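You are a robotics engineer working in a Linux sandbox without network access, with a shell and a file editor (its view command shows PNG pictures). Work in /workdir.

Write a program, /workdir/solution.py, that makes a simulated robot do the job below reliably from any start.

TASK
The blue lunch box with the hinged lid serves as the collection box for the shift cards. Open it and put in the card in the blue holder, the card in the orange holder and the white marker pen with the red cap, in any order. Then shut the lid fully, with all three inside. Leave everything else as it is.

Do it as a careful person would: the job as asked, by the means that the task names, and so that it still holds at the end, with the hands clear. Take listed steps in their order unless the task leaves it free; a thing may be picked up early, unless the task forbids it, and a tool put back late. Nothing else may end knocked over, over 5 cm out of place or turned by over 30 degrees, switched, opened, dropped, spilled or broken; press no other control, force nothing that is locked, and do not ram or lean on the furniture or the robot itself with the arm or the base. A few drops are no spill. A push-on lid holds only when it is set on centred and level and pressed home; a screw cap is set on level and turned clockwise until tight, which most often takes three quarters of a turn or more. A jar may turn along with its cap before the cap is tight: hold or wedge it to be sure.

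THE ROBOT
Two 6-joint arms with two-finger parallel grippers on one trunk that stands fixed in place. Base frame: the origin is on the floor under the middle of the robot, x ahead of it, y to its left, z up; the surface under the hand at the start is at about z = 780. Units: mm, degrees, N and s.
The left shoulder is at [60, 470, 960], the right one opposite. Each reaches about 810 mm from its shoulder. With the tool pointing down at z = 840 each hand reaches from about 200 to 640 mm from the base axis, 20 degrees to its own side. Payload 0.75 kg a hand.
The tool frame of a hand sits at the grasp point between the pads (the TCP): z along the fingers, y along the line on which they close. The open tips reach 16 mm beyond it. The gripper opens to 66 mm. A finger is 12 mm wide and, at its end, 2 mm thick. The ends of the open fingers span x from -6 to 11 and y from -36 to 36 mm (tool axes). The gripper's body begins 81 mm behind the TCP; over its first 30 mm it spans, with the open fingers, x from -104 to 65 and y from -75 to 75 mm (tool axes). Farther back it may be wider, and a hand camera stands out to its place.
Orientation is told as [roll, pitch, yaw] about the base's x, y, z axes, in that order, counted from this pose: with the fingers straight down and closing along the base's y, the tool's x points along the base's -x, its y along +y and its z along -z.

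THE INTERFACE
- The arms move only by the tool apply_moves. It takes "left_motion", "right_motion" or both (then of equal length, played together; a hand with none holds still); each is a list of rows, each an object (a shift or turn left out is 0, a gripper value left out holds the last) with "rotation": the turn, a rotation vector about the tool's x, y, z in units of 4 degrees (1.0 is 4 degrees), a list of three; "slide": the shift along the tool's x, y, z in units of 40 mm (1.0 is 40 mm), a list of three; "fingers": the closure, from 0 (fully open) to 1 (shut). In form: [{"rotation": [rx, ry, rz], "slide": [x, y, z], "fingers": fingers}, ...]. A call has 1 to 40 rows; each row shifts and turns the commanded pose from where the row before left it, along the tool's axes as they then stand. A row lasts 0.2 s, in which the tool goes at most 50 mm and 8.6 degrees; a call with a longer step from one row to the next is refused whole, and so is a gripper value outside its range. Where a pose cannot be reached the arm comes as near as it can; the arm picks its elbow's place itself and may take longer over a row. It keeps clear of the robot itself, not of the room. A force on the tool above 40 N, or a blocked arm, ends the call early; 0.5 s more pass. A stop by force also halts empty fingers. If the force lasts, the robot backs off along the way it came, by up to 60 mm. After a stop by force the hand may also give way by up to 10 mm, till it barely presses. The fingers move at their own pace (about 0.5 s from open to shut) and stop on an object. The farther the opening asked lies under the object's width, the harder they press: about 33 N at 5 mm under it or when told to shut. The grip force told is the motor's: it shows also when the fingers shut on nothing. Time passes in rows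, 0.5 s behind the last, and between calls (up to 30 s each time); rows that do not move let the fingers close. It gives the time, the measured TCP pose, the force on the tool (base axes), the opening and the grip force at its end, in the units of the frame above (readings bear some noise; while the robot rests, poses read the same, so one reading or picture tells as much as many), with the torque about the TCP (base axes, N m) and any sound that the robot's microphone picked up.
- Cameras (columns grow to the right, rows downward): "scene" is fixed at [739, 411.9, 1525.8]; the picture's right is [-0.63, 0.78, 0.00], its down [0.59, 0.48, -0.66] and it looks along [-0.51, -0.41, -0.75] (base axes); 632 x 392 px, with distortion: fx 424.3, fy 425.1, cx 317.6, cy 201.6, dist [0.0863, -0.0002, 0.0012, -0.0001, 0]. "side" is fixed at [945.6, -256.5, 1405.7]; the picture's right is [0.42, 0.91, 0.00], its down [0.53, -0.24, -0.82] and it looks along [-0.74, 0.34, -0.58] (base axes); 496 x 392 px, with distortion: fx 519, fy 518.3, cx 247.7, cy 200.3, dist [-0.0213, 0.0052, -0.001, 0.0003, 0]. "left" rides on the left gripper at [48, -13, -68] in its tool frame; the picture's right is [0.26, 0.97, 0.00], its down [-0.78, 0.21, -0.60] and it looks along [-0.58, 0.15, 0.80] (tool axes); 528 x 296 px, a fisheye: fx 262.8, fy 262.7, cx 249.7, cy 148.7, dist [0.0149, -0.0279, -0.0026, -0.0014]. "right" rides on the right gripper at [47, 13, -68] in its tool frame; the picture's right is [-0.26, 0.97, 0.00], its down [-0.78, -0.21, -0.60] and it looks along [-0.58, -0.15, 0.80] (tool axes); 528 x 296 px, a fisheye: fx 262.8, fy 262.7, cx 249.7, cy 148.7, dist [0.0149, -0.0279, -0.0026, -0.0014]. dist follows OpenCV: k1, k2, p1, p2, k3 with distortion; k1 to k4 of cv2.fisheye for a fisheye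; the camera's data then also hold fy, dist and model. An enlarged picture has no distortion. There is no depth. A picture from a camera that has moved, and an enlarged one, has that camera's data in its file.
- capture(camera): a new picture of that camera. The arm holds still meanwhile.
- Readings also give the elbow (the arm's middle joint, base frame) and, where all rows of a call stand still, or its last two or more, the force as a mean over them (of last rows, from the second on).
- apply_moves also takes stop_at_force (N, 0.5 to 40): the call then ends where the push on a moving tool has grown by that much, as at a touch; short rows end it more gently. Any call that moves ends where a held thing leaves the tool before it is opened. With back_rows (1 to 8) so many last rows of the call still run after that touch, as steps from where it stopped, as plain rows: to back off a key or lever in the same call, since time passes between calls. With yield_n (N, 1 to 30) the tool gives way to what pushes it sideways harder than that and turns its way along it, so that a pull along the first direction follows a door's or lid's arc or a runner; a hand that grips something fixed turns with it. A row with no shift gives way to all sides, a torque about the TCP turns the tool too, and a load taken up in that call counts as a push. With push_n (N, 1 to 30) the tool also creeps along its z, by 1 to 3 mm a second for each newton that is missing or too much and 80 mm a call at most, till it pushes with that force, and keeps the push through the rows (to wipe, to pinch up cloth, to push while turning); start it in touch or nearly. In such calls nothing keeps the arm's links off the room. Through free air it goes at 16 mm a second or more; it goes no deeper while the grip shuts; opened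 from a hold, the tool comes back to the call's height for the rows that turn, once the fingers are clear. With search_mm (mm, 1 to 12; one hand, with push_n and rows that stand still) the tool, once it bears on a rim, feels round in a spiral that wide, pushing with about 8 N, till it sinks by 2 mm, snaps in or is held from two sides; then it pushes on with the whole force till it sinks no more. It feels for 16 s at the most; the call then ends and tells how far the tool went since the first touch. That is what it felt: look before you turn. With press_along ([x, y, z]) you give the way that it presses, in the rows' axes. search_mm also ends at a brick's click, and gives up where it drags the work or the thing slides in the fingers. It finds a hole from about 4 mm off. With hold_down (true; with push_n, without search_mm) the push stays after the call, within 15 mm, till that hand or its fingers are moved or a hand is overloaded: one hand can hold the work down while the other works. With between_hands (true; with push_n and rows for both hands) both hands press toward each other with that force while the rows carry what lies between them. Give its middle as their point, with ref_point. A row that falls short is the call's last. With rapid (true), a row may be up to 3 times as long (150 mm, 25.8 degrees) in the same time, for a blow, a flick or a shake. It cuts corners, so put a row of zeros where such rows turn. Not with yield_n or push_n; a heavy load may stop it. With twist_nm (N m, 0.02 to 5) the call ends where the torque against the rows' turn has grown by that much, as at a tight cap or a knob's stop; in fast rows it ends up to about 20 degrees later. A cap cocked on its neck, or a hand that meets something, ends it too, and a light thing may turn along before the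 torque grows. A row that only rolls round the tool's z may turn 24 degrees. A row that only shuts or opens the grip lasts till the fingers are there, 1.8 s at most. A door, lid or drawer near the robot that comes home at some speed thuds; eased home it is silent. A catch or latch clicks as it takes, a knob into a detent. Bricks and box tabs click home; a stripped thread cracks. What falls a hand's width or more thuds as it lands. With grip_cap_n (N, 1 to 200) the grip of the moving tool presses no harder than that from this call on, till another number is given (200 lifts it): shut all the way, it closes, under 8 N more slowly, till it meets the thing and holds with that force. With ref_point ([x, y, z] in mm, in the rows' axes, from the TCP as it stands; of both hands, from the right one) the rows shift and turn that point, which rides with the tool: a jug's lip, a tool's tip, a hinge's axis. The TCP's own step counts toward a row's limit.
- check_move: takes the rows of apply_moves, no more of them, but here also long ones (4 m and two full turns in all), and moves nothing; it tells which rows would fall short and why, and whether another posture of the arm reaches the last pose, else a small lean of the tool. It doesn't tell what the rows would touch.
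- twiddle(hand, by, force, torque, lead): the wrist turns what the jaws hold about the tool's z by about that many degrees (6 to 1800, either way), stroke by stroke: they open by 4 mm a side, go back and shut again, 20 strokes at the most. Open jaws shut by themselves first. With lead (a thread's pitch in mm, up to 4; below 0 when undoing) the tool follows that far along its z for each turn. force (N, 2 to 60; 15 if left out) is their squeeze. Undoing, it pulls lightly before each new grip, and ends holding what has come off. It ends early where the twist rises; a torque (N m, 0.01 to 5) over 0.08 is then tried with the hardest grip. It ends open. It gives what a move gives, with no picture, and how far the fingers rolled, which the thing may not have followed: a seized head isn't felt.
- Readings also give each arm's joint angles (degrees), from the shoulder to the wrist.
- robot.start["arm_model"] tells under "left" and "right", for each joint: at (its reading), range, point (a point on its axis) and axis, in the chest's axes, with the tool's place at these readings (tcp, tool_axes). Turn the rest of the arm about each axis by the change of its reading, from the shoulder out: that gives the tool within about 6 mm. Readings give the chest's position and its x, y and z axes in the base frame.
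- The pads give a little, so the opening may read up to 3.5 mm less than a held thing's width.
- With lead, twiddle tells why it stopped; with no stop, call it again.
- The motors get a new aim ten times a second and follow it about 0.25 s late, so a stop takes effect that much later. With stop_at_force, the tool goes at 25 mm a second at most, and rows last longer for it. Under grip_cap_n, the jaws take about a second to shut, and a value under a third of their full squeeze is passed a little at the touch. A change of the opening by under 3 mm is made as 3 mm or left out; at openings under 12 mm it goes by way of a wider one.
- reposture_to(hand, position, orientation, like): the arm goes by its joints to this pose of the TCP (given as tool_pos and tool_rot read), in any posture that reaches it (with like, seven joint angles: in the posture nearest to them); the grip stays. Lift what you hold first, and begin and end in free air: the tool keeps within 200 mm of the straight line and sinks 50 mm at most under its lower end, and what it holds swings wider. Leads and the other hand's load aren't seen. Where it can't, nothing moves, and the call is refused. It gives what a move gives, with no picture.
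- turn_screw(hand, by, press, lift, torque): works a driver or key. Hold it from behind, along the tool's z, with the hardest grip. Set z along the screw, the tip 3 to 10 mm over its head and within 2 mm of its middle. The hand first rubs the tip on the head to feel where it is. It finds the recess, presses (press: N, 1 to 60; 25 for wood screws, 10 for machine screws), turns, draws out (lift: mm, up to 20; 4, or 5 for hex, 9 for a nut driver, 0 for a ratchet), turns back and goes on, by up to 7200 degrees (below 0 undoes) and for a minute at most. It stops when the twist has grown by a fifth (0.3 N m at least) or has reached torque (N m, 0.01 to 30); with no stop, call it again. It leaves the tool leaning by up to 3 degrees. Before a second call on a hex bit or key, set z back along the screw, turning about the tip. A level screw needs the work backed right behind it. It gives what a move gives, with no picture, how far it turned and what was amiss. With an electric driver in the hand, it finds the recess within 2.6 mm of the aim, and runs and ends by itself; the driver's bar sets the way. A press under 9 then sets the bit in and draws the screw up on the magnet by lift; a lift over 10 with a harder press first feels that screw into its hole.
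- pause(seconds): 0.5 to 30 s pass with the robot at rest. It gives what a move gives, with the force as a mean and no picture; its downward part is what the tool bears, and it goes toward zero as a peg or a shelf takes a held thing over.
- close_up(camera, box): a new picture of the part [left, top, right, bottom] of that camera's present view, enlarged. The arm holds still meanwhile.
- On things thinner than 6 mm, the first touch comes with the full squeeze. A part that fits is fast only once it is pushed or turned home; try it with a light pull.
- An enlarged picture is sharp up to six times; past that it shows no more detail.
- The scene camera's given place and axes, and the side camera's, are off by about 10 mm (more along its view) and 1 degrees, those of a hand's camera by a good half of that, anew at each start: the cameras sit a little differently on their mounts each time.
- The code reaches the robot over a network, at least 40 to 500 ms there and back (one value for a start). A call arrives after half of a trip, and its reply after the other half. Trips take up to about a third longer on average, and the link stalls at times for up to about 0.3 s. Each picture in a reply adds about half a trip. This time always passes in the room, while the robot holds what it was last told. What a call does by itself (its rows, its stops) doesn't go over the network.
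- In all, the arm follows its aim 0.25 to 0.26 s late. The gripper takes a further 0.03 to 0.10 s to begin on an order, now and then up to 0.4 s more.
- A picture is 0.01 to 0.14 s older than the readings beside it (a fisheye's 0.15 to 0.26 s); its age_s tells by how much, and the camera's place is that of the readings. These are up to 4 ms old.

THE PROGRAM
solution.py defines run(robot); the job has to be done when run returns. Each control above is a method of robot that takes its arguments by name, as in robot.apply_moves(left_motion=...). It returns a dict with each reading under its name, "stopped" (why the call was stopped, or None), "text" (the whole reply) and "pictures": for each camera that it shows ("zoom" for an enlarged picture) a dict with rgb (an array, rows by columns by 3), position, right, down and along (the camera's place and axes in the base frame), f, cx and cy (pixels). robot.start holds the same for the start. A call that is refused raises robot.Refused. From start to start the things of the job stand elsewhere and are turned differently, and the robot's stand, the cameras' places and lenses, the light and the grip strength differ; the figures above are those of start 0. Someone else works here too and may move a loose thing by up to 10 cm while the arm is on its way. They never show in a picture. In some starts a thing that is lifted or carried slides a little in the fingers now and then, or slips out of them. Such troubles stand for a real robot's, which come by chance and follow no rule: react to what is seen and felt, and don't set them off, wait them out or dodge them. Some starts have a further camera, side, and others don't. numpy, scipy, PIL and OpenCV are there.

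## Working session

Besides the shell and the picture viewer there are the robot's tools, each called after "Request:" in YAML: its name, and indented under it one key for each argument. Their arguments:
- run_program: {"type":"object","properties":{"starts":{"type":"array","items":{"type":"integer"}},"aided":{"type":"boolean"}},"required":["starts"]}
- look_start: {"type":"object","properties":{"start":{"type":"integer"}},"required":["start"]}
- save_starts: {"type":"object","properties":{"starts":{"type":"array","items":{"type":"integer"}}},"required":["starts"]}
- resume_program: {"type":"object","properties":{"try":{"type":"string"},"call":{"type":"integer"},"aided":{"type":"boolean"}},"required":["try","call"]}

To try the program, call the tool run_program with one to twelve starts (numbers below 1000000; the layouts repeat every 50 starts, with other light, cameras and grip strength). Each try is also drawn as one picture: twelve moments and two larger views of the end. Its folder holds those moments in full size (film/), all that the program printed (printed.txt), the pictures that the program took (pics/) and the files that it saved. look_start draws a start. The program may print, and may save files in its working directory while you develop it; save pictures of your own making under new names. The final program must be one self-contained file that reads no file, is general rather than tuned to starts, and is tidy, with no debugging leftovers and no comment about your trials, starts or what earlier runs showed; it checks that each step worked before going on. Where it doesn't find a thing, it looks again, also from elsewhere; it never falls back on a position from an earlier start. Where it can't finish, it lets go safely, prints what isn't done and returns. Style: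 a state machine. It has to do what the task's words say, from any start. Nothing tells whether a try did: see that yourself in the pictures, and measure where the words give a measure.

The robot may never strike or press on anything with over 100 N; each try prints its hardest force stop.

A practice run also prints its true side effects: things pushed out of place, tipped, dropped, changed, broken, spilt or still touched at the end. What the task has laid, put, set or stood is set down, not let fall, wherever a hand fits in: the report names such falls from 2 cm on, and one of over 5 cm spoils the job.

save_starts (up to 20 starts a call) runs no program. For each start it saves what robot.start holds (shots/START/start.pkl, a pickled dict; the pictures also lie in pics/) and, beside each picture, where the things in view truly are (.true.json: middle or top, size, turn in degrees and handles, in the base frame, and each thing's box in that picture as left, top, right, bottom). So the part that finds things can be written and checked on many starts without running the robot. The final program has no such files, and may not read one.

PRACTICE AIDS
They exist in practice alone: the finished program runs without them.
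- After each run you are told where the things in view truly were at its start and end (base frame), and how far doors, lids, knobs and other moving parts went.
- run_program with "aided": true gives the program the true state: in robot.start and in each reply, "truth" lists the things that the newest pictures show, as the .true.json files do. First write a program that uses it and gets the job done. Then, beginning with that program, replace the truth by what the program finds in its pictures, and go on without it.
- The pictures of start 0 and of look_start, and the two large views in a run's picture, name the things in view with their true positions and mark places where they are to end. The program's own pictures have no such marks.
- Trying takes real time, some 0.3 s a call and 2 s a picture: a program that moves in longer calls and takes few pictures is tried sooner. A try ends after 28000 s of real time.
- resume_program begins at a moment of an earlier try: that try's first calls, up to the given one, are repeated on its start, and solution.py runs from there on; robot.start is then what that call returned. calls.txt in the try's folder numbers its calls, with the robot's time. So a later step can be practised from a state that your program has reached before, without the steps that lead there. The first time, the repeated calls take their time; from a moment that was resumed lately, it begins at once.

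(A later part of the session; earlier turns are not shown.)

```bash
cd /workdir && cat src/p5_plans.py
```

```text
# ---------------------------------------------------------------- planning

EASY, FEASIBLE = 0.8, 3.0

# A grip is (tilt about the closing axis, shift along the thing, roll about its length).
Handling = namedtuple('Handling', 'opening press grips')
CARD = Handling(OPEN_WIDTH, 2.5, cuboid(np.arange(-30, 31, 10), (-22, 0, 22), (0,)))
PEN = Handling(35.0, -1.5, cuboid(np.arange(-30, 31, 15), (-15, 0, 15), np.arange(-20, 21, 10)))
HANDLING = {'blue card': CARD, 'orange card': CARD, 'pen': PEN}

# `spot` is a place on the bench, or None for the box.
Fetch = namedtuple('Fetch', 'cost name hand place grip spot')
# A run of tool poses, planned for the thing `name` at `place`; the second one is the last in free air.
Stroke = namedtuple('Stroke', 'cost name hand place width positions axes')
Lookout = namedtuple('Lookout', 'cost hand position axes')


def cheapest(plans):
    return min(plans, key=lambda plan: plan.cost)


def argmin(costs):
    return np.unravel_index(costs.argmin(), costs.shape)


def flips(place):
    return place + np.array([[0, 0, 0], [0, 0, 180]])


def grip_poses(name, places, grips, level=0.0):
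    """Tool poses, by place and grip, with the lowest fingertip corner at a level over the bench."""
    places, grips = np.reshape(places, (-1, 1, 3)), np.reshape(grips, (-1, 3))
    heading = turn(2, places[..., 2])
    axes = heading @ (turn(0, grips[:, 2]) @ turn(1, grips[:, 0]) @ DOWN)
    tips = cuboid((-5.1, 5.1), np.array([-0.5, 0.5]) * SIZE[name][1], (0,))
    rise = -(tips @ axes[..., 2, :, None]).min((-1, -2)) + np.reshape(level, (-1, 1))
    middle = places * [1, 1, 0] + TABLE * Z + heading[..., 0] * grips[:, 1:2]
    return middle + rise[..., None] * Z - axes @ TIP, axes


def item_points(name, places, level=0.0):
    length, width, height = SIZE[name]
    corners = cuboid(np.linspace(-length / 2, length / 2, 5), (-width / 2, width / 2), (0, height))
    places = np.reshape(places, (-1, 1, 3))
    return corners @ turn(2, -places[:, 0, 2]) + places * [1, 1, 0] + (TABLE + np.reshape(level, (-1, 1, 1))) * Z


def bench_costs(hand, name, places, grips, blocks):
    """The cost, by place and grip, of taking a thing from the bench or of setting it down there."""
    position, axes = grip_poses(name, places, grips)
    fingers = finger_points(HANDLING[name].opening)
    costs = np.max([pose_cost(hand, position + height * Z, axes, blocks, fingers) for height in (0, 40, 85)], axis=0)
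    return costs + np.abs(grips) @ [0.003, 0.004, 0.005]


def landing_costs(name, places, grips, view):
    """The cost, by place and grip, of what lies where the open fingers come down."""
    position, axes = grip_poses(name, places, grips)
    spots = cuboid((-5, 4, 13), np.outer((1, -1), HANDLING[name].opening / 2 + np.array([1, 6, 11])).ravel(), (16,))
    points = (position[..., None, :] + spots @ np.swapaxes(axes, -1, -2)) * [1, 1, 0] + (TABLE + 4) * Z
    return 1.5 * (view.shows('white', points) + view.shows('red', points)).mean(-1)


def box_costs(scene, hand, name, grips):
    """Places in the open box, the level of what lies there, and the cost by place and grip."""
    inner = cuboid((-10, 0, 8, 16, 24), (-45, -22, 0, 22, 45), np.arange(0, 360, 15))
    places = np.column_stack([on_table(scene.box, inner * [1, 1, 0])[:, :2], inner[:, 2] + scene.box[2]])
    walls = wall_block(scene.box)
    fit = walls.cost(item_points(name, places, BOX_FLOOR))
    inner, places, fit = inner[fit < 1], places[fit < 1], fit[fit < 1]
    levels = np.full(len(places), BOX_FLOOR)
    for other, place in scene.stowed.items():
        levels += SIZE[other][2] * (norm(inner[:, :2] - place[:2]) < 78)
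    position, axes = grip_poses(name, places, grips, levels)
    blocks = scene.fixtures(hand) + [walls, lid_block(scene.box, LID_OPEN)]
    fingers = finger_points(min(HANDLING[name].opening, SIZE[name][1] + 14))
    costs = np.max([pose_cost(hand, position + height * Z, axes, blocks, fingers) for height in (0, 75)], axis=0)
    return places, levels, costs + (fit + 0.01 * (levels - BOX_FLOOR))[:, None]


def free_spots(scene, loading, name):
    """Places on the bench for a thing that are clear of all else, now and while the box is loaded."""
    spots = cuboid(np.arange(240, 660, 30), np.arange(-240, 360, 30), np.arange(0, 360, 30))
    obstacles = cKDTree(np.vstack([scene.obstacles([name]), footprint('box', loading.box)]))
    gaps, _ = obstacles.query(item_points(name, spots)[:, ::2], distance_upper_bound=30)
    return spots[gaps.min(1) > 28]


def pick_costs(scene, hand, name, view):
    """The cost of taking a loose thing, by flip and grip; a close view also favours its hand's present turn."""
    places, grips = flips(scene.loose[name]), HANDLING[name].grips
    costs = bench_costs(hand, name, places, grips, scene.blocks(hand))
    if view is not None:
        _, axes = grip_poses(name, places, grips)
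        change = norm(to_rotvec((axes @ view.tool_axes.T).reshape(-1, 3, 3))).reshape(costs.shape)
        costs += landing_costs(name, places, grips, view) + np.minimum(change / 50, 0.5)
    return costs


def plan_fetch(loading, name, hands=HANDS, view=None):
    """The best way to take a loose thing straight into the open box."""
    plans, grips = [], HANDLING[name].grips
    for hand in hands:
        costs = pick_costs(loading, hand, name, view)
        if costs.min() < HOPELESS:
            costs += box_costs(loading, hand, name, grips)[2].min(0)
        flip, grip = argmin(costs)
        plans.append(Fetch(costs[flip, grip], name, hand, flips(loading.loose[name])[flip], grips[grip], None))
    return cheapest(plans)


def onward_costs(loading, name, places):
    """The cost of taking a thing from each of these places into the open box."""
    grips = HANDLING[name].grips
    grips = grips[~grips[:, 1:].any(1)]
    both = np.vstack([places, places + [0, 0, 180]])
    costs = [bench_costs(hand, name, both, grips, loading.blocks(hand)) + box_costs(loading, hand, name, grips)[2].min(0)
             for hand in HANDS]
    return np.min(costs, axis=(0, 2)).reshape(2, -1).min(0)


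def plan_relay(scene, loading, name, hands=HANDS, view=None):
    """The best way to move a loose thing to a spot from which it can go into the box."""
    spots, grips = free_spots(scene, loading, name), HANDLING[name].grips
    plans = [Fetch(HOPELESS, name, None, None, None, None)]
    if len(spots):
        onward = onward_costs(loading, name, spots) + norm(spots[:, :2] - scene.loose[name][:2]) / 2000
        best = np.argsort(onward)[:400]
        spots, onward = spots[best], onward[best]
        for hand in hands:
            picks = pick_costs(scene, hand, name, view)
            usable = np.argsort(picks.min(0))[:12]
            costs = bench_costs(hand, name, spots, grips[usable], scene.blocks(hand)) + picks.min(0)[usable] + onward[:, None]
            spot, grip = argmin(costs)
            place = flips(scene.loose[name])[picks[:, usable[grip]].argmin()]
            plans.append(Fetch(costs[spot, grip], name, hand, place, grips[usable[grip]], spots[spot]))
    return cheapest(plans)


# Where a finger can bear on the lid, in tool axes: a point at the tip, the way back from it, and the normal.
FLANKS = [((9.3, 0, 16), (0.198, 0, -1), (1, 0, 0.198)), ((-0.9, 0, 16), (-0.331, 0, -1), (-1, 0, 0.331))]
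PADS = [((4.2, 33 * side, 16), (0, 0.083 * side, -1), (0, -side, -0.083)) for side in (1, -1)]
PAD_EDGES = [((flank[0][0], *pad[0][1:]), (flank[1][0], *pad[1][1:]), 0.77 * unit(np.array(flank[2])) + 0.64 * np.array(pad[2]))
             for flank in FLANKS for pad in PADS]
SKEWS = np.arange(-60, 61, 10)


def lip_poses(box, face, angles, slopes, skews, alongs, overlaps, gaps):
    """Tool poses that lay a face of a finger under the lip of the turning lid; the arguments broadcast.

    The face rises by its slope away from the hinge and lies a gap from the lip's axis. The finger
    leans along the lip by its skew, and its tip lies an overlap below the lip.
    """
    def frame(normal, back):
        return np.stack(np.broadcast_arrays(normal, back, np.cross(normal, back)), -1)

    tip, back, normal = np.array(face, float)
    up, inward = turn(1, -slopes) @ X, turn(1, -slopes) @ Z
    skews, alongs, overlaps, gaps = (np.asarray(values)[..., None] for values in (np.radians(skews), alongs, overlaps, gaps))
    rise = np.cos(skews) * up + np.sin(skews) * Y
    axes = frame(inward, rise) @ frame(unit(normal), unit(back)).T
    lip = HINGE + turn(1, -angles) @ (LIP - HINGE) + alongs * Y
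    return on_table(box, lip - gaps * inward - overlaps * rise / np.cos(skews) - axes @ tip), turn(2, box[2]) @ axes


def blend(starts, ends, shares):
    """Slopes and skews along strokes."""
    return [starts[:, [column]] + (ends - starts)[:, [column]] * shares for column in (0, 1)]


class Opening:
    """The shut fingers lift the lid by its lip, on a sloping flank, until it falls open.

    A start is (slope, skew, place along the lip); an end is (slope, skew, the lid's last angle).
    """
    faces, width, first_steps = FLANKS, 0.0, 6
    starts = cuboid((70,), SKEWS, (-18, 0, 18))
    ends = cuboid((35, 50, 70, 95), SKEWS, (88,))

    @staticmethod
    def poses(box, face, starts, ends):
        angles = np.array([0, 0, 0, 0, 5, 12, 20, 30, 40, 50, 60, 70, 80, 88, 88.0])
        overlaps = np.array([-25, 12] + [20] * 12 + [-10])
        gaps = LIP_RADIUS + np.array([25, 20, 8] + [-5] * 11 + [15])
        slopes, skews = blend(starts, ends, ramp(angles, 15, 75))
        return angles, *lip_poses(box, face, angles, slopes, skews, starts[:, 2:], overlaps, gaps)

    @staticmethod
    def preference(starts, ends):
        return (starts[:, 1] / 100) ** 2 + np.abs(starts[:, 2]) / 200 + norm((ends - starts)[:, :2]) / 250

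    @staticmethod
    def idle_parts(face):
        return PALM


class Hooking(Opening):
    """The same with the edge of one open finger, which reaches round to a lip that faces away."""
    faces, width = PAD_EDGES, OPEN_WIDTH
    starts = cuboid((72,), np.arange(-60, 61, 5), (-20, 0, 20))

    @staticmethod
    def preference(starts, ends):
        return 0.2 + Opening.preference(starts, ends)

    @staticmethod
    def idle_parts(face):
        fingers = finger_points(OPEN_WIDTH)
        return np.vstack([PALM, fingers[fingers[:, 1] * face[0][1] < 0]])


class Shutting(Opening):
    """The open fingers stand astride the lid's edge: the rear one tips it over, the front one lets it down."""
    faces, width, first_steps = PADS, OPEN_WIDTH, 3
    starts = cuboid((35, 45, 55, 70, 85, 100, 115), SKEWS[1:-1], (-66, -33, 0, 33, 66))
    ends = np.array([(slope, skew, last) for slope, last in ((55, 6), (70, 15), (85, 28), (100, 42)) for skew in SKEWS[1:-1]])

    @staticmethod
    def poses(box, face, starts, ends):
        pushing = np.tile([112, 112, 105, 96, 87, 78, 70.0], (len(starts), 1))
        angles = np.hstack([pushing, np.linspace(50, ends[:, 2], 5, axis=1), ends[:, 2:]])
        slopes, skews = blend(starts, ends, ramp(angles, 80, 45))
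        edge = turn(1, slopes - angles) @ ([66.5, 0, 63.5] - LIP)
        overlaps, gaps = 26 - edge[..., 0], OPEN_WIDTH + 4 - np.maximum(edge[..., 2], LIP_RADIUS)
        overlaps[:, 0] -= 62
        overlaps[:, 7:], gaps[:, 7:] = [24, 22, 19, 16, 14, -22], LIP_RADIUS + np.array([0, 0, 0, 0, 0, 16])
        return np.minimum(angles, LID_OPEN), *lip_poses(box, face, angles, slopes, skews, starts[:, 2:], overlaps, gaps)

    @staticmethod
    def preference(starts, ends):
        steep = (np.maximum(75 - starts[:, 0], 0) / 45) ** 2
        return steep + (starts[:, 1] / 90) ** 2 + np.abs(starts[:, 2]) / 400 + norm((ends - starts)[:, :2]) / 250 + ends[:, 2] / 50


def stroke_costs(scene, box, hand, kind, face, starts, ends, steps):
    """The cost and the poses of some strokes at the lid, over their first steps."""
    angles, positions, axes = kind.poses(box, face, starts, ends)
    angles, positions, axes = np.broadcast_to(angles, positions.shape[:2])[:, :steps], positions[:, :steps], axes[:, :steps]
    costs = pose_cost(hand, positions, axes, scene.fixtures(hand), finger_points(kind.width))
    idle = positions[..., None, :] + kind.idle_parts(face) @ np.swapaxes(axes, -1, -2)
    by_shut_lid = on_table(box, (in_place(box, idle) - HINGE) @ turn(1, -angles) + HINGE)
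    costs += body_block(box).cost(idle) + lid_block(box, 0, (15, 3)).cost(by_shut_lid)
    return costs.max(-1) + kind.preference(starts, ends), positions, axes


def plan_lid(scene, box, kinds):
    """The best stroke of these kinds at the lid: the best starts are tried with every end."""
    plans = [Stroke(HOPELESS, 'box', None, box, None, None, None)]
    for hand, kind in itertools.product(HANDS, kinds):
        for face in kind.faces:
            costs = stroke_costs(scene, box, hand, kind, face, kind.starts, kind.starts * [1, 1, 0], kind.first_steps)[0]
            if costs.min() < cheapest(plans).cost:
                best = kind.starts[np.argsort(costs)[:8]]
                starts, ends = np.repeat(best, len(kind.ends), axis=0), np.tile(kind.ends, (len(best), 1))
                costs, positions, axes = stroke_costs(scene, box, hand, kind, face, starts, ends, None)
                best = costs.argmin()
                plans.append(Stroke(costs[best], 'box', hand, box, kind.width, positions[best], axes[best]))
    return cheapest(plans)


DRAG_DEPTH, DRAG_LOSS = 8.0, 13.0


def plan_fingertips(scene, name, spots, shifts, depth, costs):
    """The best stroke that presses the shut fingertips on a spot of a thing and draws it along by a shift.

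    Spots, shifts and their costs broadcast.
    """
    place, fingers = (scene.box, NO_POINTS) if name == 'box' else (scene.loose[name], finger_points(0))
    shifts = shifts * (1 + DRAG_LOSS / np.maximum(norm(shifts), 1))[..., None]
    heights, shares = np.array([45, 14, -depth, -depth, 45]), np.array([0, 0, 0, 1, 1])
    tracks = on_table(place, spots)[..., None, :] + np.outer(heights, Z) + shares[:, None] * shifts[..., None, :]
    leans = np.vstack([cuboid((0,), (0,), range(0, 360, 45)), cuboid(range(0, 360, 30), (20, 35, 50), range(0, 360, 45))])
    axes = turn(2, leans[:, 0]) @ turn(1, leans[:, 1]) @ turn(2, leans[:, 2]) @ DOWN
    positions = tracks.reshape(-1, 1, 5, 3) - (axes @ TIP - 5 * np.abs(axes[:, 2, :1]) * Z)[:, None]
    plans = []
    for hand in HANDS:
        totals = pose_cost(hand, positions, axes[:, None], scene.blocks(hand), fingers).max(-1)
        totals += (leans[:, 1] / 70) ** 2 + np.reshape(costs, (-1, 1))
        track, lean = argmin(totals)
        plans.append(Stroke(totals[track, lean], name, hand, place, 0.0, positions[track, lean], np.tile(axes[lean], (5, 1, 1))))
    return cheapest(plans)


def clear_shifts(name, place, obstacles, lengths):
    """Those shifts of a thing that meet none of the obstacles."""
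    shifts = np.vstack([turn(2, np.arange(0, 360, 22.5)) @ X * length for length in lengths])
    near = obstacles[within(place, HALF[name] + max(lengths) + 10, obstacles) & ~within(place, HALF[name] + 6, obstacles)]
    hits = within(place, HALF[name] + 6, near - np.linspace(0.25 * shifts, shifts, 4)[:, :, None])
    return shifts[~hits.any((0, 2))]


def plan_card_drag(scene, loading, name):
    """The best way to slide a card to where it can be gripped."""
    shifts = clear_shifts(name, scene.loose[name], scene.obstacles([name]), (35, 70, 105))
    if not len(shifts):
        return Stroke(HOPELESS, name, None, None, None, None, None)
    places = scene.loose[name] + shifts
    both = np.vstack([places, places + [0, 0, 180]])
    picks = np.min([bench_costs(hand, name, both, CARD.grips, scene.blocks(hand)) for hand in HANDS], axis=(0, 2))
    costs = np.minimum(onward_costs(loading, name, places), picks.reshape(2, -1).min(0) + 1) + norm(shifts) / 400
    best = np.argsort(costs)[:6]
    return plan_fingertips(scene, name, SIZE[name][2] * Z, shifts[best], DRAG_DEPTH, costs[best])


def plan_berth(scene):
    """Where the box should stand to be loaded: where it is, unless its lid is much easier to work nearby."""
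    def lid_cost(box):
        opening = plan_lid(scene, box, (Opening, Hooking)).cost
        return opening if opening >= HOPELESS else opening + plan_lid(scene, box, (Shutting,)).cost

    best, berth = lid_cost(scene.box), scene.box
    for shift in clear_shifts('box', scene.box, scene.covered, (28, 50, 75, 100, 125)):
        box = scene.box + shift
        crowded = sum(within(box, HALF['box'] + 35, footprint(*loose)).any() for loose in scene.loose.items())
        effort = 1.5 + norm(shift) / 150 + 0.3 * crowded
        if effort < best and (cost := effort + lid_cost(box)) < best:
            best, berth = cost, box
    return berth


def plan_look(scene, arm, points, position, turns, heights, share):
    """A pose over a work position from which the hand camera shows a share of these points.

    `turns` are the tool axes to choose from, the first of them being preferred.
    """
    offsets = cuboid(np.arange(-120, 121, 20), np.arange(-120, 121, 20), heights)
    positions, turns = (position + offsets)[:, None], np.reshape(turns, (-1, 3, 3))
    camera = arm.unobstructed()
    seen = sample(camera.seen, camera.project((points - positions[..., None, :]) @ turns))
    if scene.lid_open:
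        seen *= ~lid_block(scene.box, LID_OPEN).hides((positions + turns @ camera.position)[..., None, :], points)
    costs = 8 * np.maximum(share - seen.mean(-1), 0) ** 2 + norm(offsets)[:, None] / 300 + norm(to_rotvec(turns @ turns[0].T)) / 80
    costs += pose_cost(arm.hand, positions, turns, scene.blocks(arm.hand), arm.points(), margin=6)
    row, column = argmin(costs)
    return Lookout(costs[row, column], arm.hand, positions[row, 0], turns[column])


def plan_route(scene, arm, position, axes):
    """Joint angles at the corners of a clear and low route from the arm's present pose to another."""
    hand = arm.hand
    ends, turns = np.array([arm.position, position]), np.array([arm.axes, axes])
    asides = np.vstack([np.zeros(3)] + [turn(2, np.arange(0, 360, 45)) @ X * length for length in (70, 150)])
    vias = np.repeat(ends[None, None] + asides[:, None, None], 8, axis=1)
    levels = np.concatenate([[0], ends[:, 2].max() + np.array([0, 25, 55, 90, 130, 175, 225])])
    vias[..., 2] = np.maximum(vias[..., 2], levels[:, None])
    vias = vias.reshape(-1, 2, 3)
    first, last = inverse(hand, ends, turns)
    corners = np.stack(np.broadcast_arrays(first, *np.swapaxes(inverse(hand, vias, turns), 0, 1), last), 1)
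    joints = np.concatenate([np.linspace(corners[:, leg], corners[:, leg + 1], count, axis=1)
                             for leg, count in enumerate((6, 20, 6))], 1)
    positions, turns = forward(hand, joints)[:2]
    blocks = (scene.blocks(hand) if scene.box is not None else scene.fixtures(hand))
    blocks.append(Block((0, 0, 0), (0, 1500), (-900, 900), (-50, CLUTTER - 12), (12, 0)))
    costs = pose_cost(hand, positions, turns, blocks, arm.points(), margin=12)
    lengths = norm(np.diff(positions, axis=1))
    height = positions[..., 2].max(1) / (250 if arm.load is not None else 1000)
    return corners[np.argmin(costs.max(1) + 3 * costs.mean(1) + lengths.sum(1) / 2000 + height)]
```

```bash
cd /workdir && cat src/p6_arm.py
```

```text
# ---------------------------------------------------------------- moving an arm

class Setback(Exception):
    """A step didn't work out."""


def joint_play(hand, joints):
    """How far a joint's command must lead it: a part for the arm's weight, and one for friction."""
    _, axes, elbow, wrist = forward(hand, joints)
    outward = unit((wrist - shoulder(hand)) * [1, 1, 0])
    ahead, aside = axes[:, 2] @ outward, axes[:, 2] @ np.cross(Z, outward) * SIDE[hand]
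    at_elbow = (wrist - elbow) @ outward / 300 + ahead / 4
    at_shoulder = (elbow - shoulder(hand)) @ outward / 300 + at_elbow
    weight = np.array([0, -0.92 * at_shoulder, -0.28 * at_elbow, -0.6 * aside, -0.48 * ahead, 0])
    return weight, np.array([0.19, 0.37 + 0.52 * abs(at_shoulder), 0.57 * abs(at_elbow), 0.14, 0.26, 0.22])


def axes_of(reading):
    return Rotation.from_euler('xyz', reading, degrees=True).as_matrix() @ DOWN


class Arm:
    """One arm with its hand camera.

    The true tool is turned by `twist` (in tool axes) and stands `lift` higher than the motors tell;
    the camera measures both. `position` and `axes` are the true ones.
    """

    def __init__(self, robot, hand):
        self.robot, self.hand = robot, hand
        self.twist, self.lift = np.eye(3), 0.0
        self.bias = np.zeros((2, 6))
        self.command = None
        self.load = None
        self.mount = None
        self.clicked = False
        self.read(robot.start)
        self.calibrate(robot.start['pictures'][hand])

    def read(self, reply):
        self.reply = reply
        self.told = np.array(reply[self.hand + '_tool_pos']), axes_of(reply[self.hand + '_tool_rot'])
        self.joints = inverse(self.hand, *self.told)
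        self.width = reply[self.hand + '_width']
        self.clicked |= 'click' in (reply.get('text') or '')

    @property
    def position(self):
        return self.told[0] + self.lift * Z

    @property
    def axes(self):
        return self.told[1] @ self.twist

    def joints_for(self, positions, axes):
        return inverse(self.hand, positions - self.lift * Z, axes @ self.twist.T).clip(JOINT_LOW + 1, JOINT_HIGH - 0.5)

    def points(self):
        """Points of the fingers and of what they hold, in tool axes."""
        return np.vstack([finger_points(self.width), NO_POINTS if self.load is None else self.load])

    def synchronise(self):
        """Tells the arm its present pose outright, so that the relative rows have a known start."""
        self.command = self.joints + joint_play(self.hand, self.joints)[0]
        position, axes = forward(self.hand, self.command)[:2]
        self.read(self.robot.reposture_to(
            hand=self.hand, position=position.tolist(), like=list(self.reply[self.hand + '_joint angles']),
            orientation=Rotation.from_matrix(axes @ DOWN).as_euler('xyz', degrees=True).tolist()))

    def send(self, rows):
        self.read(self.robot.apply_moves(**{self.hand + '_motion': rows}))
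        if self.reply['stopped']:
            self.command = None
            raise Setback(f'the {self.hand} arm stopped: {self.reply["stopped"]}')

    def follow(self, path, touching=False):
        """Moves through a list of joint angles, one a row, allowing for sag and friction."""
        if self.command is None:
            self.synchronise()
        commands, before = [self.command], self.joints
        way = np.zeros(6)
        for joints in path:
            weight, friction = joint_play(self.hand, joints)
            moving = np.abs(joints - before) > 0.02
            way = np.where(moving, np.sign(joints - before), way)
            low, high = weight + np.outer((-1, 1), friction) + self.bias
            command = joints + np.where(moving, np.where(way > 0, high, low), np.clip(commands[-1] - before, low, high))
            change = np.abs(command - commands[-1])
            commands += list(steps_to(commands[-1], command, max(change.sum() / 8.4, change[:3].sum() / 3.4)))
            before = joints
        positions, axes = forward(self.hand, np.array(commands + commands[-1:]))[:2]
        rows = [{'rotation': (to_rotvec(axes[row].T @ axes[row + 1]) / 4).tolist(),
                 'slide': ((positions[row + 1] - positions[row]) @ axes[row] / 40).tolist()} for row in range(len(axes) - 1)]
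        for first in range(0, len(rows), 40):
            self.send(rows[first:first + 40])
        self.command = commands[-1]
        position, axes = forward(self.hand, path[-1])[:2]
        if norm(position - self.told[0]) > 20 or norm(to_rotvec(axes.T @ self.told[1])) > 7:
            self.command = None
            raise Setback(f'the {self.hand} arm fell short')
        if not touching:
            self.bias = (self.bias + 0.5 * (path[-1] - self.joints) * [way < 0, way > 0]).clip(-0.6, 0.6)

    def route(self, corners):
        """Moves from corner to corner by the joints."""
        path = [self.joints]
        for corner in corners[1:]:
            goal = self.joints_for(*forward(self.hand, corner)[:2])
            change = np.abs(goal - path[-1])
            path += list(steps_to(path[-1], goal, max(change.sum() / 7.5, change[:3].sum() / 3))) + [goal]
        self.follow(path[1:])

    def line(self, positions, axes=None, step=10.0, touching=False):
        """Moves in straight lines through one pose or several, at most `step` mm a row."""
        positions = np.reshape(positions, (-1, 3))
        turns = np.broadcast_to(self.axes if axes is None else axes, (len(positions), 3, 3))
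        start, start_axes, path = self.position, self.axes, []
        for end, end_axes in zip(positions, turns):
            change = to_rotvec(end_axes @ start_axes.T)
            shares = steps_to(0, 1, max(norm(end - start) / step, norm(change) / 4))[:, None]
            path += list(self.joints_for(start + shares * (end - start), from_rotvec(shares * change) @ start_axes))
            start, start_axes = end, end_axes
        self.follow(path, touching)

    def settle(self, position, axes):
        """Goes to a pose in free air and trims what error is left."""
        for _ in range(3):
            self.line(position, axes)
            if norm(self.position - position) < 1.6:
                break

    def touch_down(self, position, axes, press):
        """Goes down until the fingers bear on something near this position, then leaves only a light push."""
        for depth in (5, 10, 14):
            self.line(position - depth * Z, axes, step=5, touching=True)
            error = self.position[2] - position[2]
            if error + depth > 3.2:
                break
        if error > 11:
            raise Setback('the fingers came down on something')
        self.lift -= error
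        self.line(position - press * Z, axes, touching=True)

    def grip(self, width):
        if abs(width - self.width) > 2:
            self.send([{'fingers': 1 - width / OPEN_WIDTH}])

    def calibrate(self, picture):
        """Measures the camera's place on the hand from a picture of the open fingers."""
        view = View(picture)
        view.move(self.told[1].T, self.told[0], -self.told[0])
        support = calibrate_mount(view)
        if self.mount is None or support > self.mount.support:
            self.mount, view.support = view, support

    def masked(self, view):
        """A view in tool axes, with the fingers and what they hold hidden."""
        view.position, view.axes, view.seen = self.mount.position, self.mount.axes, np.ones_like(view.seen)
        view.hide(finger_parts(self.width) + ([] if self.load is None else [self.load]))
        view.pivot = np.zeros(3)
        return view

    def unobstructed(self):
        """What the camera can see, in tool axes, less a border."""
        view = self.masked(copy.copy(self.mount))
        view.seen = cv2.erode(view.seen, np.ones((15, 15)), borderValue=0)
        return view

    def look(self):
        self.read(self.robot.pause(seconds=0.5))
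        picture = self.robot.capture(camera=self.hand)['pictures'][self.hand]
        if self.mount.support < 0.85 and self.width > OPEN_WIDTH - 1:
            self.calibrate(picture)
        view = self.masked(View(picture))
        view.move(self.axes, np.zeros(3), self.position)
        view.doubt, view.tool_axes = (2.5, 4.0), self.axes
        return view

    def correct(self, view, rotation, lift):
        """Takes over what a fit has shown about the hand's true pose, and corrects its view as well."""
        self.twist = self.told[1].T @ rotation @ self.axes
        self.lift += lift
        view.move(rotation, view.pivot, lift * Z)
```

```bash
cd /workdir && cat src/p7_job.py
```

```text
# ---------------------------------------------------------------- the job

SCAN = cuboid((330, 560), (220, 0, -220), (0,))
LIMITS = {'find_box': 3, 'recover': 14, 'search': 8, 'pick': 16, 'drag': 12, 'open_lid': 7, 'shut_lid': 6, 'press_lid': 5}


def shift_between(old, new):
    return (new - old) * [1, 1, 0]


def nearest_turn(place, reference, period):
    """The same place of a symmetric thing, with the yaw that is nearest to a reference's."""
    return np.array([place[0], place[1], reference[2] + wrap(place[2] - reference[2], period)])


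def align(view, fit, place):
    """Moves a view so that the thing fitted in it comes to stand at a given place."""
    view.move(fit.tilt, view.pivot, fit.lift * Z)
    view.move(turn(2, wrap(place[2] - fit.place[2], 180)), fit.place * [1, 1, 0], shift_between(fit.place, place))


def mean_place(fits, reference, period):
    places = [nearest_turn(fit.place, reference, period) for fit in fits]
    return np.average(places, axis=0, weights=[fit.support ** 2 + 0.01 for fit in fits])


class Job:
    """The state machine: each state is a method that does one step and returns the next state.

    find_box -> survey -> (search) -> choose -> drag | open_lid | pick | shut_lid | press_lid | finish
    pick -> set_down | stow. Every step leads back to survey, which checks what it did, and
    every setback leads to recover.
    """

    def __init__(self, robot):
        self.robot, self.scene = robot, Scene()
        self.arms = {hand: Arm(robot, hand) for hand in HANDS}
        self.cameras = {}
        self.overview = None
        self.home = self.berth = self.plan = None
        self.front = 0.0
        self.box_touched, self.latched = False, True
        self.ruled_out = {name: [] for name in ITEMS}
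        self.given_up = set()
        self.counts = Counter()

    def run(self):
        state = self.find_box
        while state is not None:
            name = state.__name__
            self.counts[name] += 1
            if self.counts[name] > LIMITS.get(name, np.inf):
                print(f'Giving up: too many tries at {name}.')
                state = self.finish
                continue
            try:
                state = state()
            except (Setback, self.robot.Refused) as setback:
                print(f'Setback in {name}: {setback}')
                state = self.recover

    # ------------------------------------------------------------ moving and looking

    def go(self, arm, position, axes):
        arm.route(plan_route(self.scene, arm, position, axes))

    def park(self, but=None):
        for hand, arm in self.arms.items():
            if hand != but and norm(arm.position - PARK[hand]) > 25:
                if self.scene.box is None:
                    arm.line(PARK[hand], DOWN, step=25)
                else:
                    self.go(arm, PARK[hand], DOWN)
                arm.grip(OPEN_WIDTH)

    def take_arm(self, hand):
        self.park(but=hand)
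        return self.arms[hand]

    def capture(self, camera):
        return View(self.robot.capture(camera=camera)['pictures'][camera])

    def aligned_views(self):
        """New pictures from the fixed cameras, with the cameras' corrected places."""
        views = [self.capture(camera) for camera in self.cameras]
        for view, known in zip(views, self.cameras.values()):
            view.position, view.axes, view.doubt = known.position, known.axes, (0.05, 0.5)
        return views

    def look_from(self, lookout):
        if lookout.cost >= HOPELESS:
            raise Setback('there is no place from which to look')
        arm = self.take_arm(lookout.hand)
        self.go(arm, lookout.position, lookout.axes)
        return arm.look()

    def lookout_over(self, points):
        """Where one of the hand cameras can see these points from high up."""
        turns = [turn(2, yaw) @ turn(1, tilt) @ DOWN for tilt in (0, -25, 25) for yaw in (0, -45, 45, -90, 90, -135, 135)]
        above = points.mean(0) * [1, 1, 0] + [-50, 0, TABLE]
        return cheapest(plan_look(self.scene, arm, points, above, turns, (180, 220), 0.9) for arm in self.arms.values())

    def sight_item(self, arm, name, position, axes, heights):
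        """Measures a loose thing, and the hand's own error, from near a work pose; returns the view."""
        scene, place = self.scene, self.scene.loose[name]
        view = self.look_from(plan_look(scene, arm, item_points(name, place)[0], position, axes, heights, 0.95))
        view.hide(scene.box_shape().parts(scene.box))
        fit = find(view, ITEMS[name], place, 35, place[2] + np.arange(-18, 19, 6))
        if fit is None or fit.support < 0.3:
            self.ruled_out[name].append(scene.loose.pop(name))
            raise Setback(f'the {name} is not where it was')
        arm.correct(view, fit.tilt, fit.lift)
        scene.loose[name] = fit.place
        return view

    def sight_box(self, arm, position, axes, heights):
        """Measures the box, and the hand's own error, from near a work pose; returns a Fit, or None if it is poor."""
        scene = self.scene
        turns = [axes] + [axes @ turn(axis, angle) for axis in (0, 1) for angle in (-20, 20)]
        rim = on_table(scene.box, rounded_ring(76, 112, 30, BOX_RIM))
        view = self.look_from(plan_look(scene, arm, rim, position, turns, heights, 0.8))
        fit = Fit(view, scene.box_shape(), scene.box, slack=26, doubt=(12, 12, 5))
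        if fit.support < 0.45 or norm(shift_between(scene.box, fit.place)) > 30 or abs(fit.place[2] - scene.box[2]) > 9:
            return None
        self.adopt(arm, view, fit)
        return fit

    def adopt(self, arm, view, fit):
        """Corrects a hand by its Fit of the box, whose yaw the fixed cameras know better."""
        yaw = turn(2, wrap(self.scene.box[2] - fit.place[2], 180))
        arm.correct(view, yaw @ fit.tilt, fit.lift)
        fit.place = (view.pivot + yaw @ (fit.place * [1, 1, 0] - view.pivot)) * [1, 1, 0] + self.scene.box * Z

    def play(self, stroke, place):
        """Plays a stroke on its thing, which stands at this place."""
        arm = self.arms[stroke.hand]
        positions = on_table(place, in_place(stroke.place, stroke.positions))
        axes = turn(2, place[2] - stroke.place[2]) @ stroke.axes
        arm.grip(stroke.width)
        self.go(arm, positions[0], axes[0])
        arm.settle(positions[1], axes[1])
        self.box_touched |= stroke.name == 'box'
        arm.line(positions[2:-1], axes[2:-1], step=5, touching=True)
        reached = arm.position - positions[-2]
        arm.line(positions[-1], axes[-1], step=6, touching=True)
        return reached

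    def approach(self, stroke):
        """Sights the box from near the start of a stroke on it."""
        if stroke.cost >= HOPELESS:
            raise Setback('the box is out of reach')
        fit = self.sight_box(self.arms[stroke.hand], stroke.positions[1], stroke.axes[1], (40, 70, 100, 130))
        if fit is None:
            raise Setback('the box is not where it was')
        return fit

    # ------------------------------------------------------------ states that look

    def find_box(self):
        """Finds the box and its front, and aligns the fixed cameras by it."""
        scene = self.scene
        self.park()
        views = {camera: self.capture(camera) for camera in self.robot.start['pictures'] if camera not in HANDS}
        fits = {camera: fit for camera, view in views.items() if (fit := find(view, SHUT_BOX, BENCH, 400))}
        if not fits:
            for hand, arm in self.arms.items():
                fit = find(arm.look(), SHUT_BOX, BENCH, 400)
                if fit is not None:
                    fits[hand], views[hand] = fit, fit.view
        if not fits:
            raise Setback('no camera shows the box')
        scene.box = mean_place(fits.values(), next(iter(fits.values())).place, 180)
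        self.front = sum(self.front_by_zoom(camera, fit) for camera, fit in fits.items() if camera not in HANDS)
        for camera, fit in fits.items():
            align(views[camera], fit, scene.box)
            views[camera].hide(SHUT_BOX.parts(scene.box))
        self.cameras = {camera: views[camera] for camera in fits if camera not in HANDS}
        scene.gauge = find_gauge([views[camera] for camera in fits])[1]

        lookout = self.lookout_over(on_table(scene.box, rounded_ring(95, 130, 30, BOX_RIM)))
        self.overview = self.look_from(lookout)
        fit = find(self.overview, SHUT_BOX, scene.box, 150, scene.box[2] + np.arange(-15, 16, 15))
        if fit is None or fit.support < 0.45:
            raise Setback('the hand camera does not show the box')
        self.front += front_evidence(fit)
        self.adopt(self.arms[lookout.hand], self.overview, fit)
        shift = shift_between(scene.box, fit.place)
        for view in self.cameras.values():
            view.move(np.eye(3), view.pivot, shift)
        scene.box, scene.gauge = scene.box + shift, scene.gauge + shift
        self.home = scene.box
        self.weigh_front(0)
        return self.survey

    def front_by_zoom(self, camera, fit):
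        pixels = fit.view.project(fit.as_seen(fit.x, cuboid((-95, 95), (-130, 130), (0, BOX_TOP))))
        window = np.clip([np.nanmin(pixels, 0), np.nanmax(pixels, 0)], 0, fit.view.rgb.shape[1::-1])
        view = View(self.robot.close_up(camera=camera, box=window.astype(int).ravel().tolist())['pictures']['zoom'])
        return front_evidence(Fit(view, SHUT_BOX, nearest_turn(fit.place, self.scene.box, 180)))

    def weigh_front(self, evidence):
        """Adds evidence on which side the lip is; turns the box's frame round, and tells so, if it is the other."""
        self.front += evidence
        wrong = self.front < 0
        if wrong:
            self.front, self.scene.box, self.berth = -self.front, self.scene.box + 180 * Z, None
        return wrong

    def survey(self):
        """With the hands out of the way, sees how the box, its lid and the loose things stand."""
        scene = self.scene
        self.park()
        views = self.aligned_views()
        if not self.track_box(views):
            views = [self.look_from(self.lookout_over(footprint('box', scene.box)[::7]))]
            if not self.track_box(views):
                raise Setback('no camera shows the box')
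        for name in self.wanted():
            if not self.track_item(name, views) and name not in scene.loose:
                self.note_inside(name, views)
        scene.map_bench(views + [self.overview])
        return self.choose if set(self.wanted()) <= set(scene.loose) else self.search

    def wanted(self):
        return [name for name in ITEMS if name not in self.scene.stowed and name not in self.given_up]

    def track_box(self, views):
        scene = self.scene
        yaws = scene.box[2] + np.arange(-45, 46, 15)
        shut, opened = ([fit for view in views if (fit := find(view, shape, scene.box, 140, yaws))] for shape in (SHUT_BOX, OPEN_BOX))
        if not shut and not opened:
            return False
        scene.lid_open = sum(fit.score * fit.support for fit in opened) > sum(fit.score * fit.support for fit in shut)
        box = mean_place(opened if scene.lid_open else shut, scene.box, 360 if scene.lid_open else 180)
        shift = shift_between(scene.box, box)
        if norm(shift) > 15:
            self.berth = None
            if not self.box_touched:
                self.home = self.home + shift
        scene.box, self.box_touched = box, False
        self.latched &= not scene.lid_open
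        return True

    def box_has_moved(self):
        shape = self.scene.box_shape()
        fits = [Fit(view, shape, self.scene.box, slack=8, doubt=(8, 8, 3)) for view in self.aligned_views()]
        return not any(fit.support > 0.35 and norm(fit.x[:2]) < 12 for fit in fits)

    def track_item(self, name, views):
        """Looks for a thing near its last place or, if it has none, all over the bench."""
        scene, fits = self.scene, []
        for view in map(copy.copy, views):
            view.seen = view.seen.copy()
            view.hide(scene.box_shape().parts(scene.box))
            for other, place in scene.loose.items():
                if other != name:
                    view.hide(ITEMS[other].parts(place))
            centre, radius = (scene.loose[name], 130) if name in scene.loose else (BENCH, BENCH_RADIUS)
            fit = find(view, ITEMS[name], centre, radius)
            if fit is not None and sum(norm(shift_between(place, fit.place)) < 25 for place in self.ruled_out[name]) < 2:
                fits.append(fit)
        if fits:
            scene.loose[name] = max(fits, key=lambda fit: fit.score * fit.support).place
        return bool(fits)

    def search(self):
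        """Looks with a hand camera for a thing that the fixed cameras don't show."""
        scene = self.scene
        name = next(name for name in self.wanted() if name not in scene.loose)
        areas = [on_table(centre, rounded_ring(110, 130, 60, 0)) for centre in SCAN]
        if scene.lid_open:
            areas.insert(0, on_table(scene.box, cuboid((-45, 0, 45), (-80, -40, 0, 40, 80), (BOX_FLOOR,))))
        for area in areas:
            lookout = self.lookout_over(area)
            if lookout.cost < HOPELESS:
                views = [self.look_from(lookout)]
                if self.track_item(name, views) or self.note_inside(name, views):
                    return self.survey
        self.ruled_out[name].clear()
        self.counts['not found', name] += 1
        if self.counts['not found', name] > 1:
            self.given_up.add(name)
        return self.survey

    def note_inside(self, name, views):
        """Whether a view shows a thing in the open box; if so, it counts as stowed."""
        scene = self.scene
        for view in map(copy.copy, views if scene.lid_open else []):
            view.move(np.eye(3), view.pivot, -(BOX_FLOOR + 3) * Z)
            score, place = search(view, ITEMS[name], scene.box, 85, surround='anything')
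            if score > 0.43 and within(scene.box, HALF['box'] - 15, on_table(place, np.zeros(3))):
                scene.stowed[name] = in_place(scene.box, on_table(place, np.zeros(3)))
                return True
        return False

    # ------------------------------------------------------------ the state that decides

    def choose(self):
        scene = self.scene
        if not self.wanted():
            if scene.lid_open:
                return self.shut_lid
            if not self.latched:
                return self.press_lid
            if norm(shift_between(scene.box, self.home)) > 28:
                return self.slide_box(self.home)
            return self.finish
        if scene.lid_open:
            self.berth = scene.box
        elif self.berth is None:
            self.berth = plan_berth(scene)
        plans = [self.plan_item(scene, name) for name in self.wanted()]
        if scene.lid_open:
            self.plan = next((plan for plan in plans if plan.cost < FEASIBLE), cheapest(plans))
            if self.plan.cost > FEASIBLE:
                shut = copy.copy(scene)
                shut.lid_open = False
                if self.plan_item(shut, self.plan.name).cost < self.plan.cost - 2:
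                    return self.shut_lid
            if self.plan.cost >= HOPELESS:
                print(f'The {self.plan.name} is out of reach.')
                self.given_up.add(self.plan.name)
                return self.choose
        else:
            moves = [plan for plan in plans if isinstance(plan, Stroke) or plan.spot is not None]
            if not moves:
                return self.slide_box(self.berth) if norm(shift_between(scene.box, self.berth)) > 18 else self.open_lid
            self.plan = cheapest(moves)
        return self.drag if isinstance(self.plan, Stroke) else self.pick

    def plan_item(self, scene, name):
        """Straight into the box if that is easy; else by way of a better spot."""
        loading = scene.loading(self.berth)
        plan = plan_fetch(loading, name)
        if plan.cost > EASY and self.counts['moved', name] < 3:
            relay = plan_relay(scene, loading, name)
            if relay.cost + 0.7 < plan.cost:
                plan = relay
            if plan.cost > 2 and HANDLING[name] is CARD:
                drag = plan_card_drag(scene, loading, name)
                if drag.cost + 0.7 < plan.cost:
                    plan = drag
        return plan

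    def slide_box(self, place):
        spots = cuboid((0,), (0,), (BOX_TOP,))
        self.plan = plan_fingertips(self.scene, 'box', spots, shift_between(self.scene.box, place), DRAG_DEPTH, 0)
        return self.drag

    # ------------------------------------------------------------ states that act

    def drag(self):
        """Slides a card or the shut box under the fingertips."""
        stroke = self.plan
        if stroke.name == 'box':
            self.play(stroke, self.approach(stroke).place)
        else:
            self.sight_item(self.arms[stroke.hand], stroke.name, stroke.positions[1], stroke.axes[1], (40, 70))
            self.play(stroke, self.scene.loose[stroke.name])
        self.counts['moved', stroke.name] += 1
        return self.survey

    def open_lid(self):
        stroke = plan_lid(self.scene, self.scene.box, (Opening, Hooking))
        fit = self.approach(stroke)
        if self.weigh_front(front_evidence(fit)):
            return self.survey
        self.play(stroke, fit.place)
        self.berth = None
        return self.survey

    def pick(self):
        """Measures a thing from close by, twice, and takes it up."""
        scene, name = self.scene, self.plan.name
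        arm, handling = self.arms[self.plan.hand], HANDLING[name]
        for heights in ((90, 120), (45, 60)):
            position, axes = (pose[0, 0] for pose in grip_poses(name, self.plan.place, self.plan.grip))
            view = self.sight_item(arm, name, position, axes, heights)
            loading = scene.loading(self.berth)
            if self.plan.spot is None:
                plan = plan_fetch(loading, name, [arm.hand], view)
            else:
                plan = plan_relay(scene, loading, name, [arm.hand], view)
            if plan.cost >= HOPELESS:
                raise Setback(f'the {name} is out of reach')
            self.plan = plan
        position, axes = (pose[0, 0] for pose in grip_poses(name, self.plan.place, self.plan.grip))
        arm.grip(handling.opening)
        arm.line(position + 40 * Z, axes)
        arm.settle(position + (SIZE[name][2] + 10) * Z, axes)
        arm.touch_down(position, axes, handling.press)
        arm.grip(0)
        arm.load = (item_points(name, scene.loose.pop(name))[0] - position) @ axes
        self.check_grip(arm)
        arm.line(position + 55 * Z, axes, step=8, touching=True)
        self.check_grip(arm)
        return self.stow if self.plan.spot is None else self.set_down

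    def holds(self, arm):
        return arm.load is not None and abs(arm.width - SIZE[self.plan.name][1] + 1) < 5

    def check_grip(self, arm):
        if not self.holds(arm):
            raise Setback(f'the {self.plan.name} is not in the fingers')

    def lay(self, arm, place, level, height):
        """Carries the held thing to a place, lowers it onto what lies at that level, and lets go."""
        name = self.plan.name
        position, axes = (pose[0, 0] for pose in grip_poses(name, place, self.plan.grip, level))
        self.go(arm, position + height * Z, axes)
        self.check_grip(arm)
        arm.line(position + 2 * Z, axes, step=6, touching=True)
        self.check_grip(arm)
        if arm.position[2] > position[2] + 22:
            raise Setback(f'the {name} came down on something')
        arm.grip(min(HANDLING[name].opening, SIZE[name][1] + 14))
        arm.load = None
        arm.line(position + height * Z, axes, touching=True)
        arm.grip(OPEN_WIDTH)
        return position, axes

    def set_down(self):
        name = self.plan.name
        self.lay(self.arms[self.plan.hand], self.plan.spot, 0, 55)
        self.scene.loose[name] = self.plan.spot
        self.counts['moved', name] += 1
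        return self.survey

    def stow(self):
        """Lays the held thing on the floor of the box and looks whether it is there."""
        scene, name, arm = self.scene, self.plan.name, self.arms[self.plan.hand]

        def best_place():
            places, levels, costs = box_costs(scene, arm.hand, name, self.plan.grip[None])
            return places[costs.argmin()], levels[costs.argmin()]

        place, level = best_place()
        position, axes = (pose[0, 0] for pose in grip_poses(name, place, self.plan.grip, level))
        fit = self.sight_box(arm, position, axes, (80, 110, 140))
        if fit is not None:
            scene.box = fit.place
        elif self.box_has_moved():
            raise Setback('the box is not where it was')
        place, level = best_place()
        position, axes = self.lay(arm, place, level, 75)
        lookout = plan_look(scene, arm, item_points(name, place, level)[0], position, axes, (75, 100), 1.0)
        self.note_inside(name, [self.look_from(lookout)])
        return self.survey

    def shut_lid(self):
        stroke = plan_lid(self.scene, self.scene.box, (Shutting,))
        place = self.approach(stroke).place
        self.arms[stroke.hand].clicked = False
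        self.play(stroke, place)
        self.latched, self.berth = self.arms[stroke.hand].clicked, None
        return self.survey

    def press_lid(self):
        """Presses the lid home near its lip."""
        spots = cuboid((48, 25), (0, -45, 45), (BOX_TOP,))
        depth = 10 + 3 * self.counts['press_lid']
        stroke = plan_fingertips(self.scene, 'box', spots, np.zeros(3), depth, norm(spots - spots[0]) / 100)
        reached = self.play(stroke, self.approach(stroke).place)
        self.latched = self.arms[stroke.hand].clicked or reached[2] - depth < 3
        return self.survey

    # ------------------------------------------------------------ states that end a step or the job

    def back_off(self, arm):
        """Draws a hand back from whatever it may touch; an empty hand then opens."""
        arm.read(self.robot.pause(seconds=0.5))
        if not self.holds(arm):
            if arm.load is not None:
                arm.grip(min(arm.width + 16, OPEN_WIDTH))
            arm.load = None
        rise = TABLE + 110 - arm.position[2]
        if rise > 0:
            arm.line(arm.position + rise * unit(Z - arm.axes[:, 2]), touching=True)

    def recover(self):
        for arm in self.arms.values():
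            self.back_off(arm)
            if arm.load is not None:
                self.track_box(self.aligned_views())
                self.counts['carry', self.counts['pick']] += 1
                if self.counts['carry', self.counts['pick']] > 2:
                    self.plan = self.plan._replace(spot=self.plan.place)
                return self.stow if self.plan.spot is None else self.set_down
        return self.find_box if self.home is None else self.survey

    def finish(self):
        """Lays down what a hand still holds, clears the hands and tells what isn't done."""
        try:
            for arm in self.arms.values():
                self.back_off(arm)
                if arm.load is not None:
                    self.lay(arm, self.plan.place, 0, 55)
            self.park()
        except (Setback, self.robot.Refused) as setback:
            print(f'The hands could not be parked: {setback}')
        undone = [f'the {name} is not in the box' for name in ITEMS if name not in self.scene.stowed]
        if not self.latched:
            undone.append('the lid is not shut')
        print('Not done: ' + '; '.join(undone) + '.' if undone else 'Done: both cards and the pen are in the shut box.')


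def run(robot):
    Job(robot).run()
```

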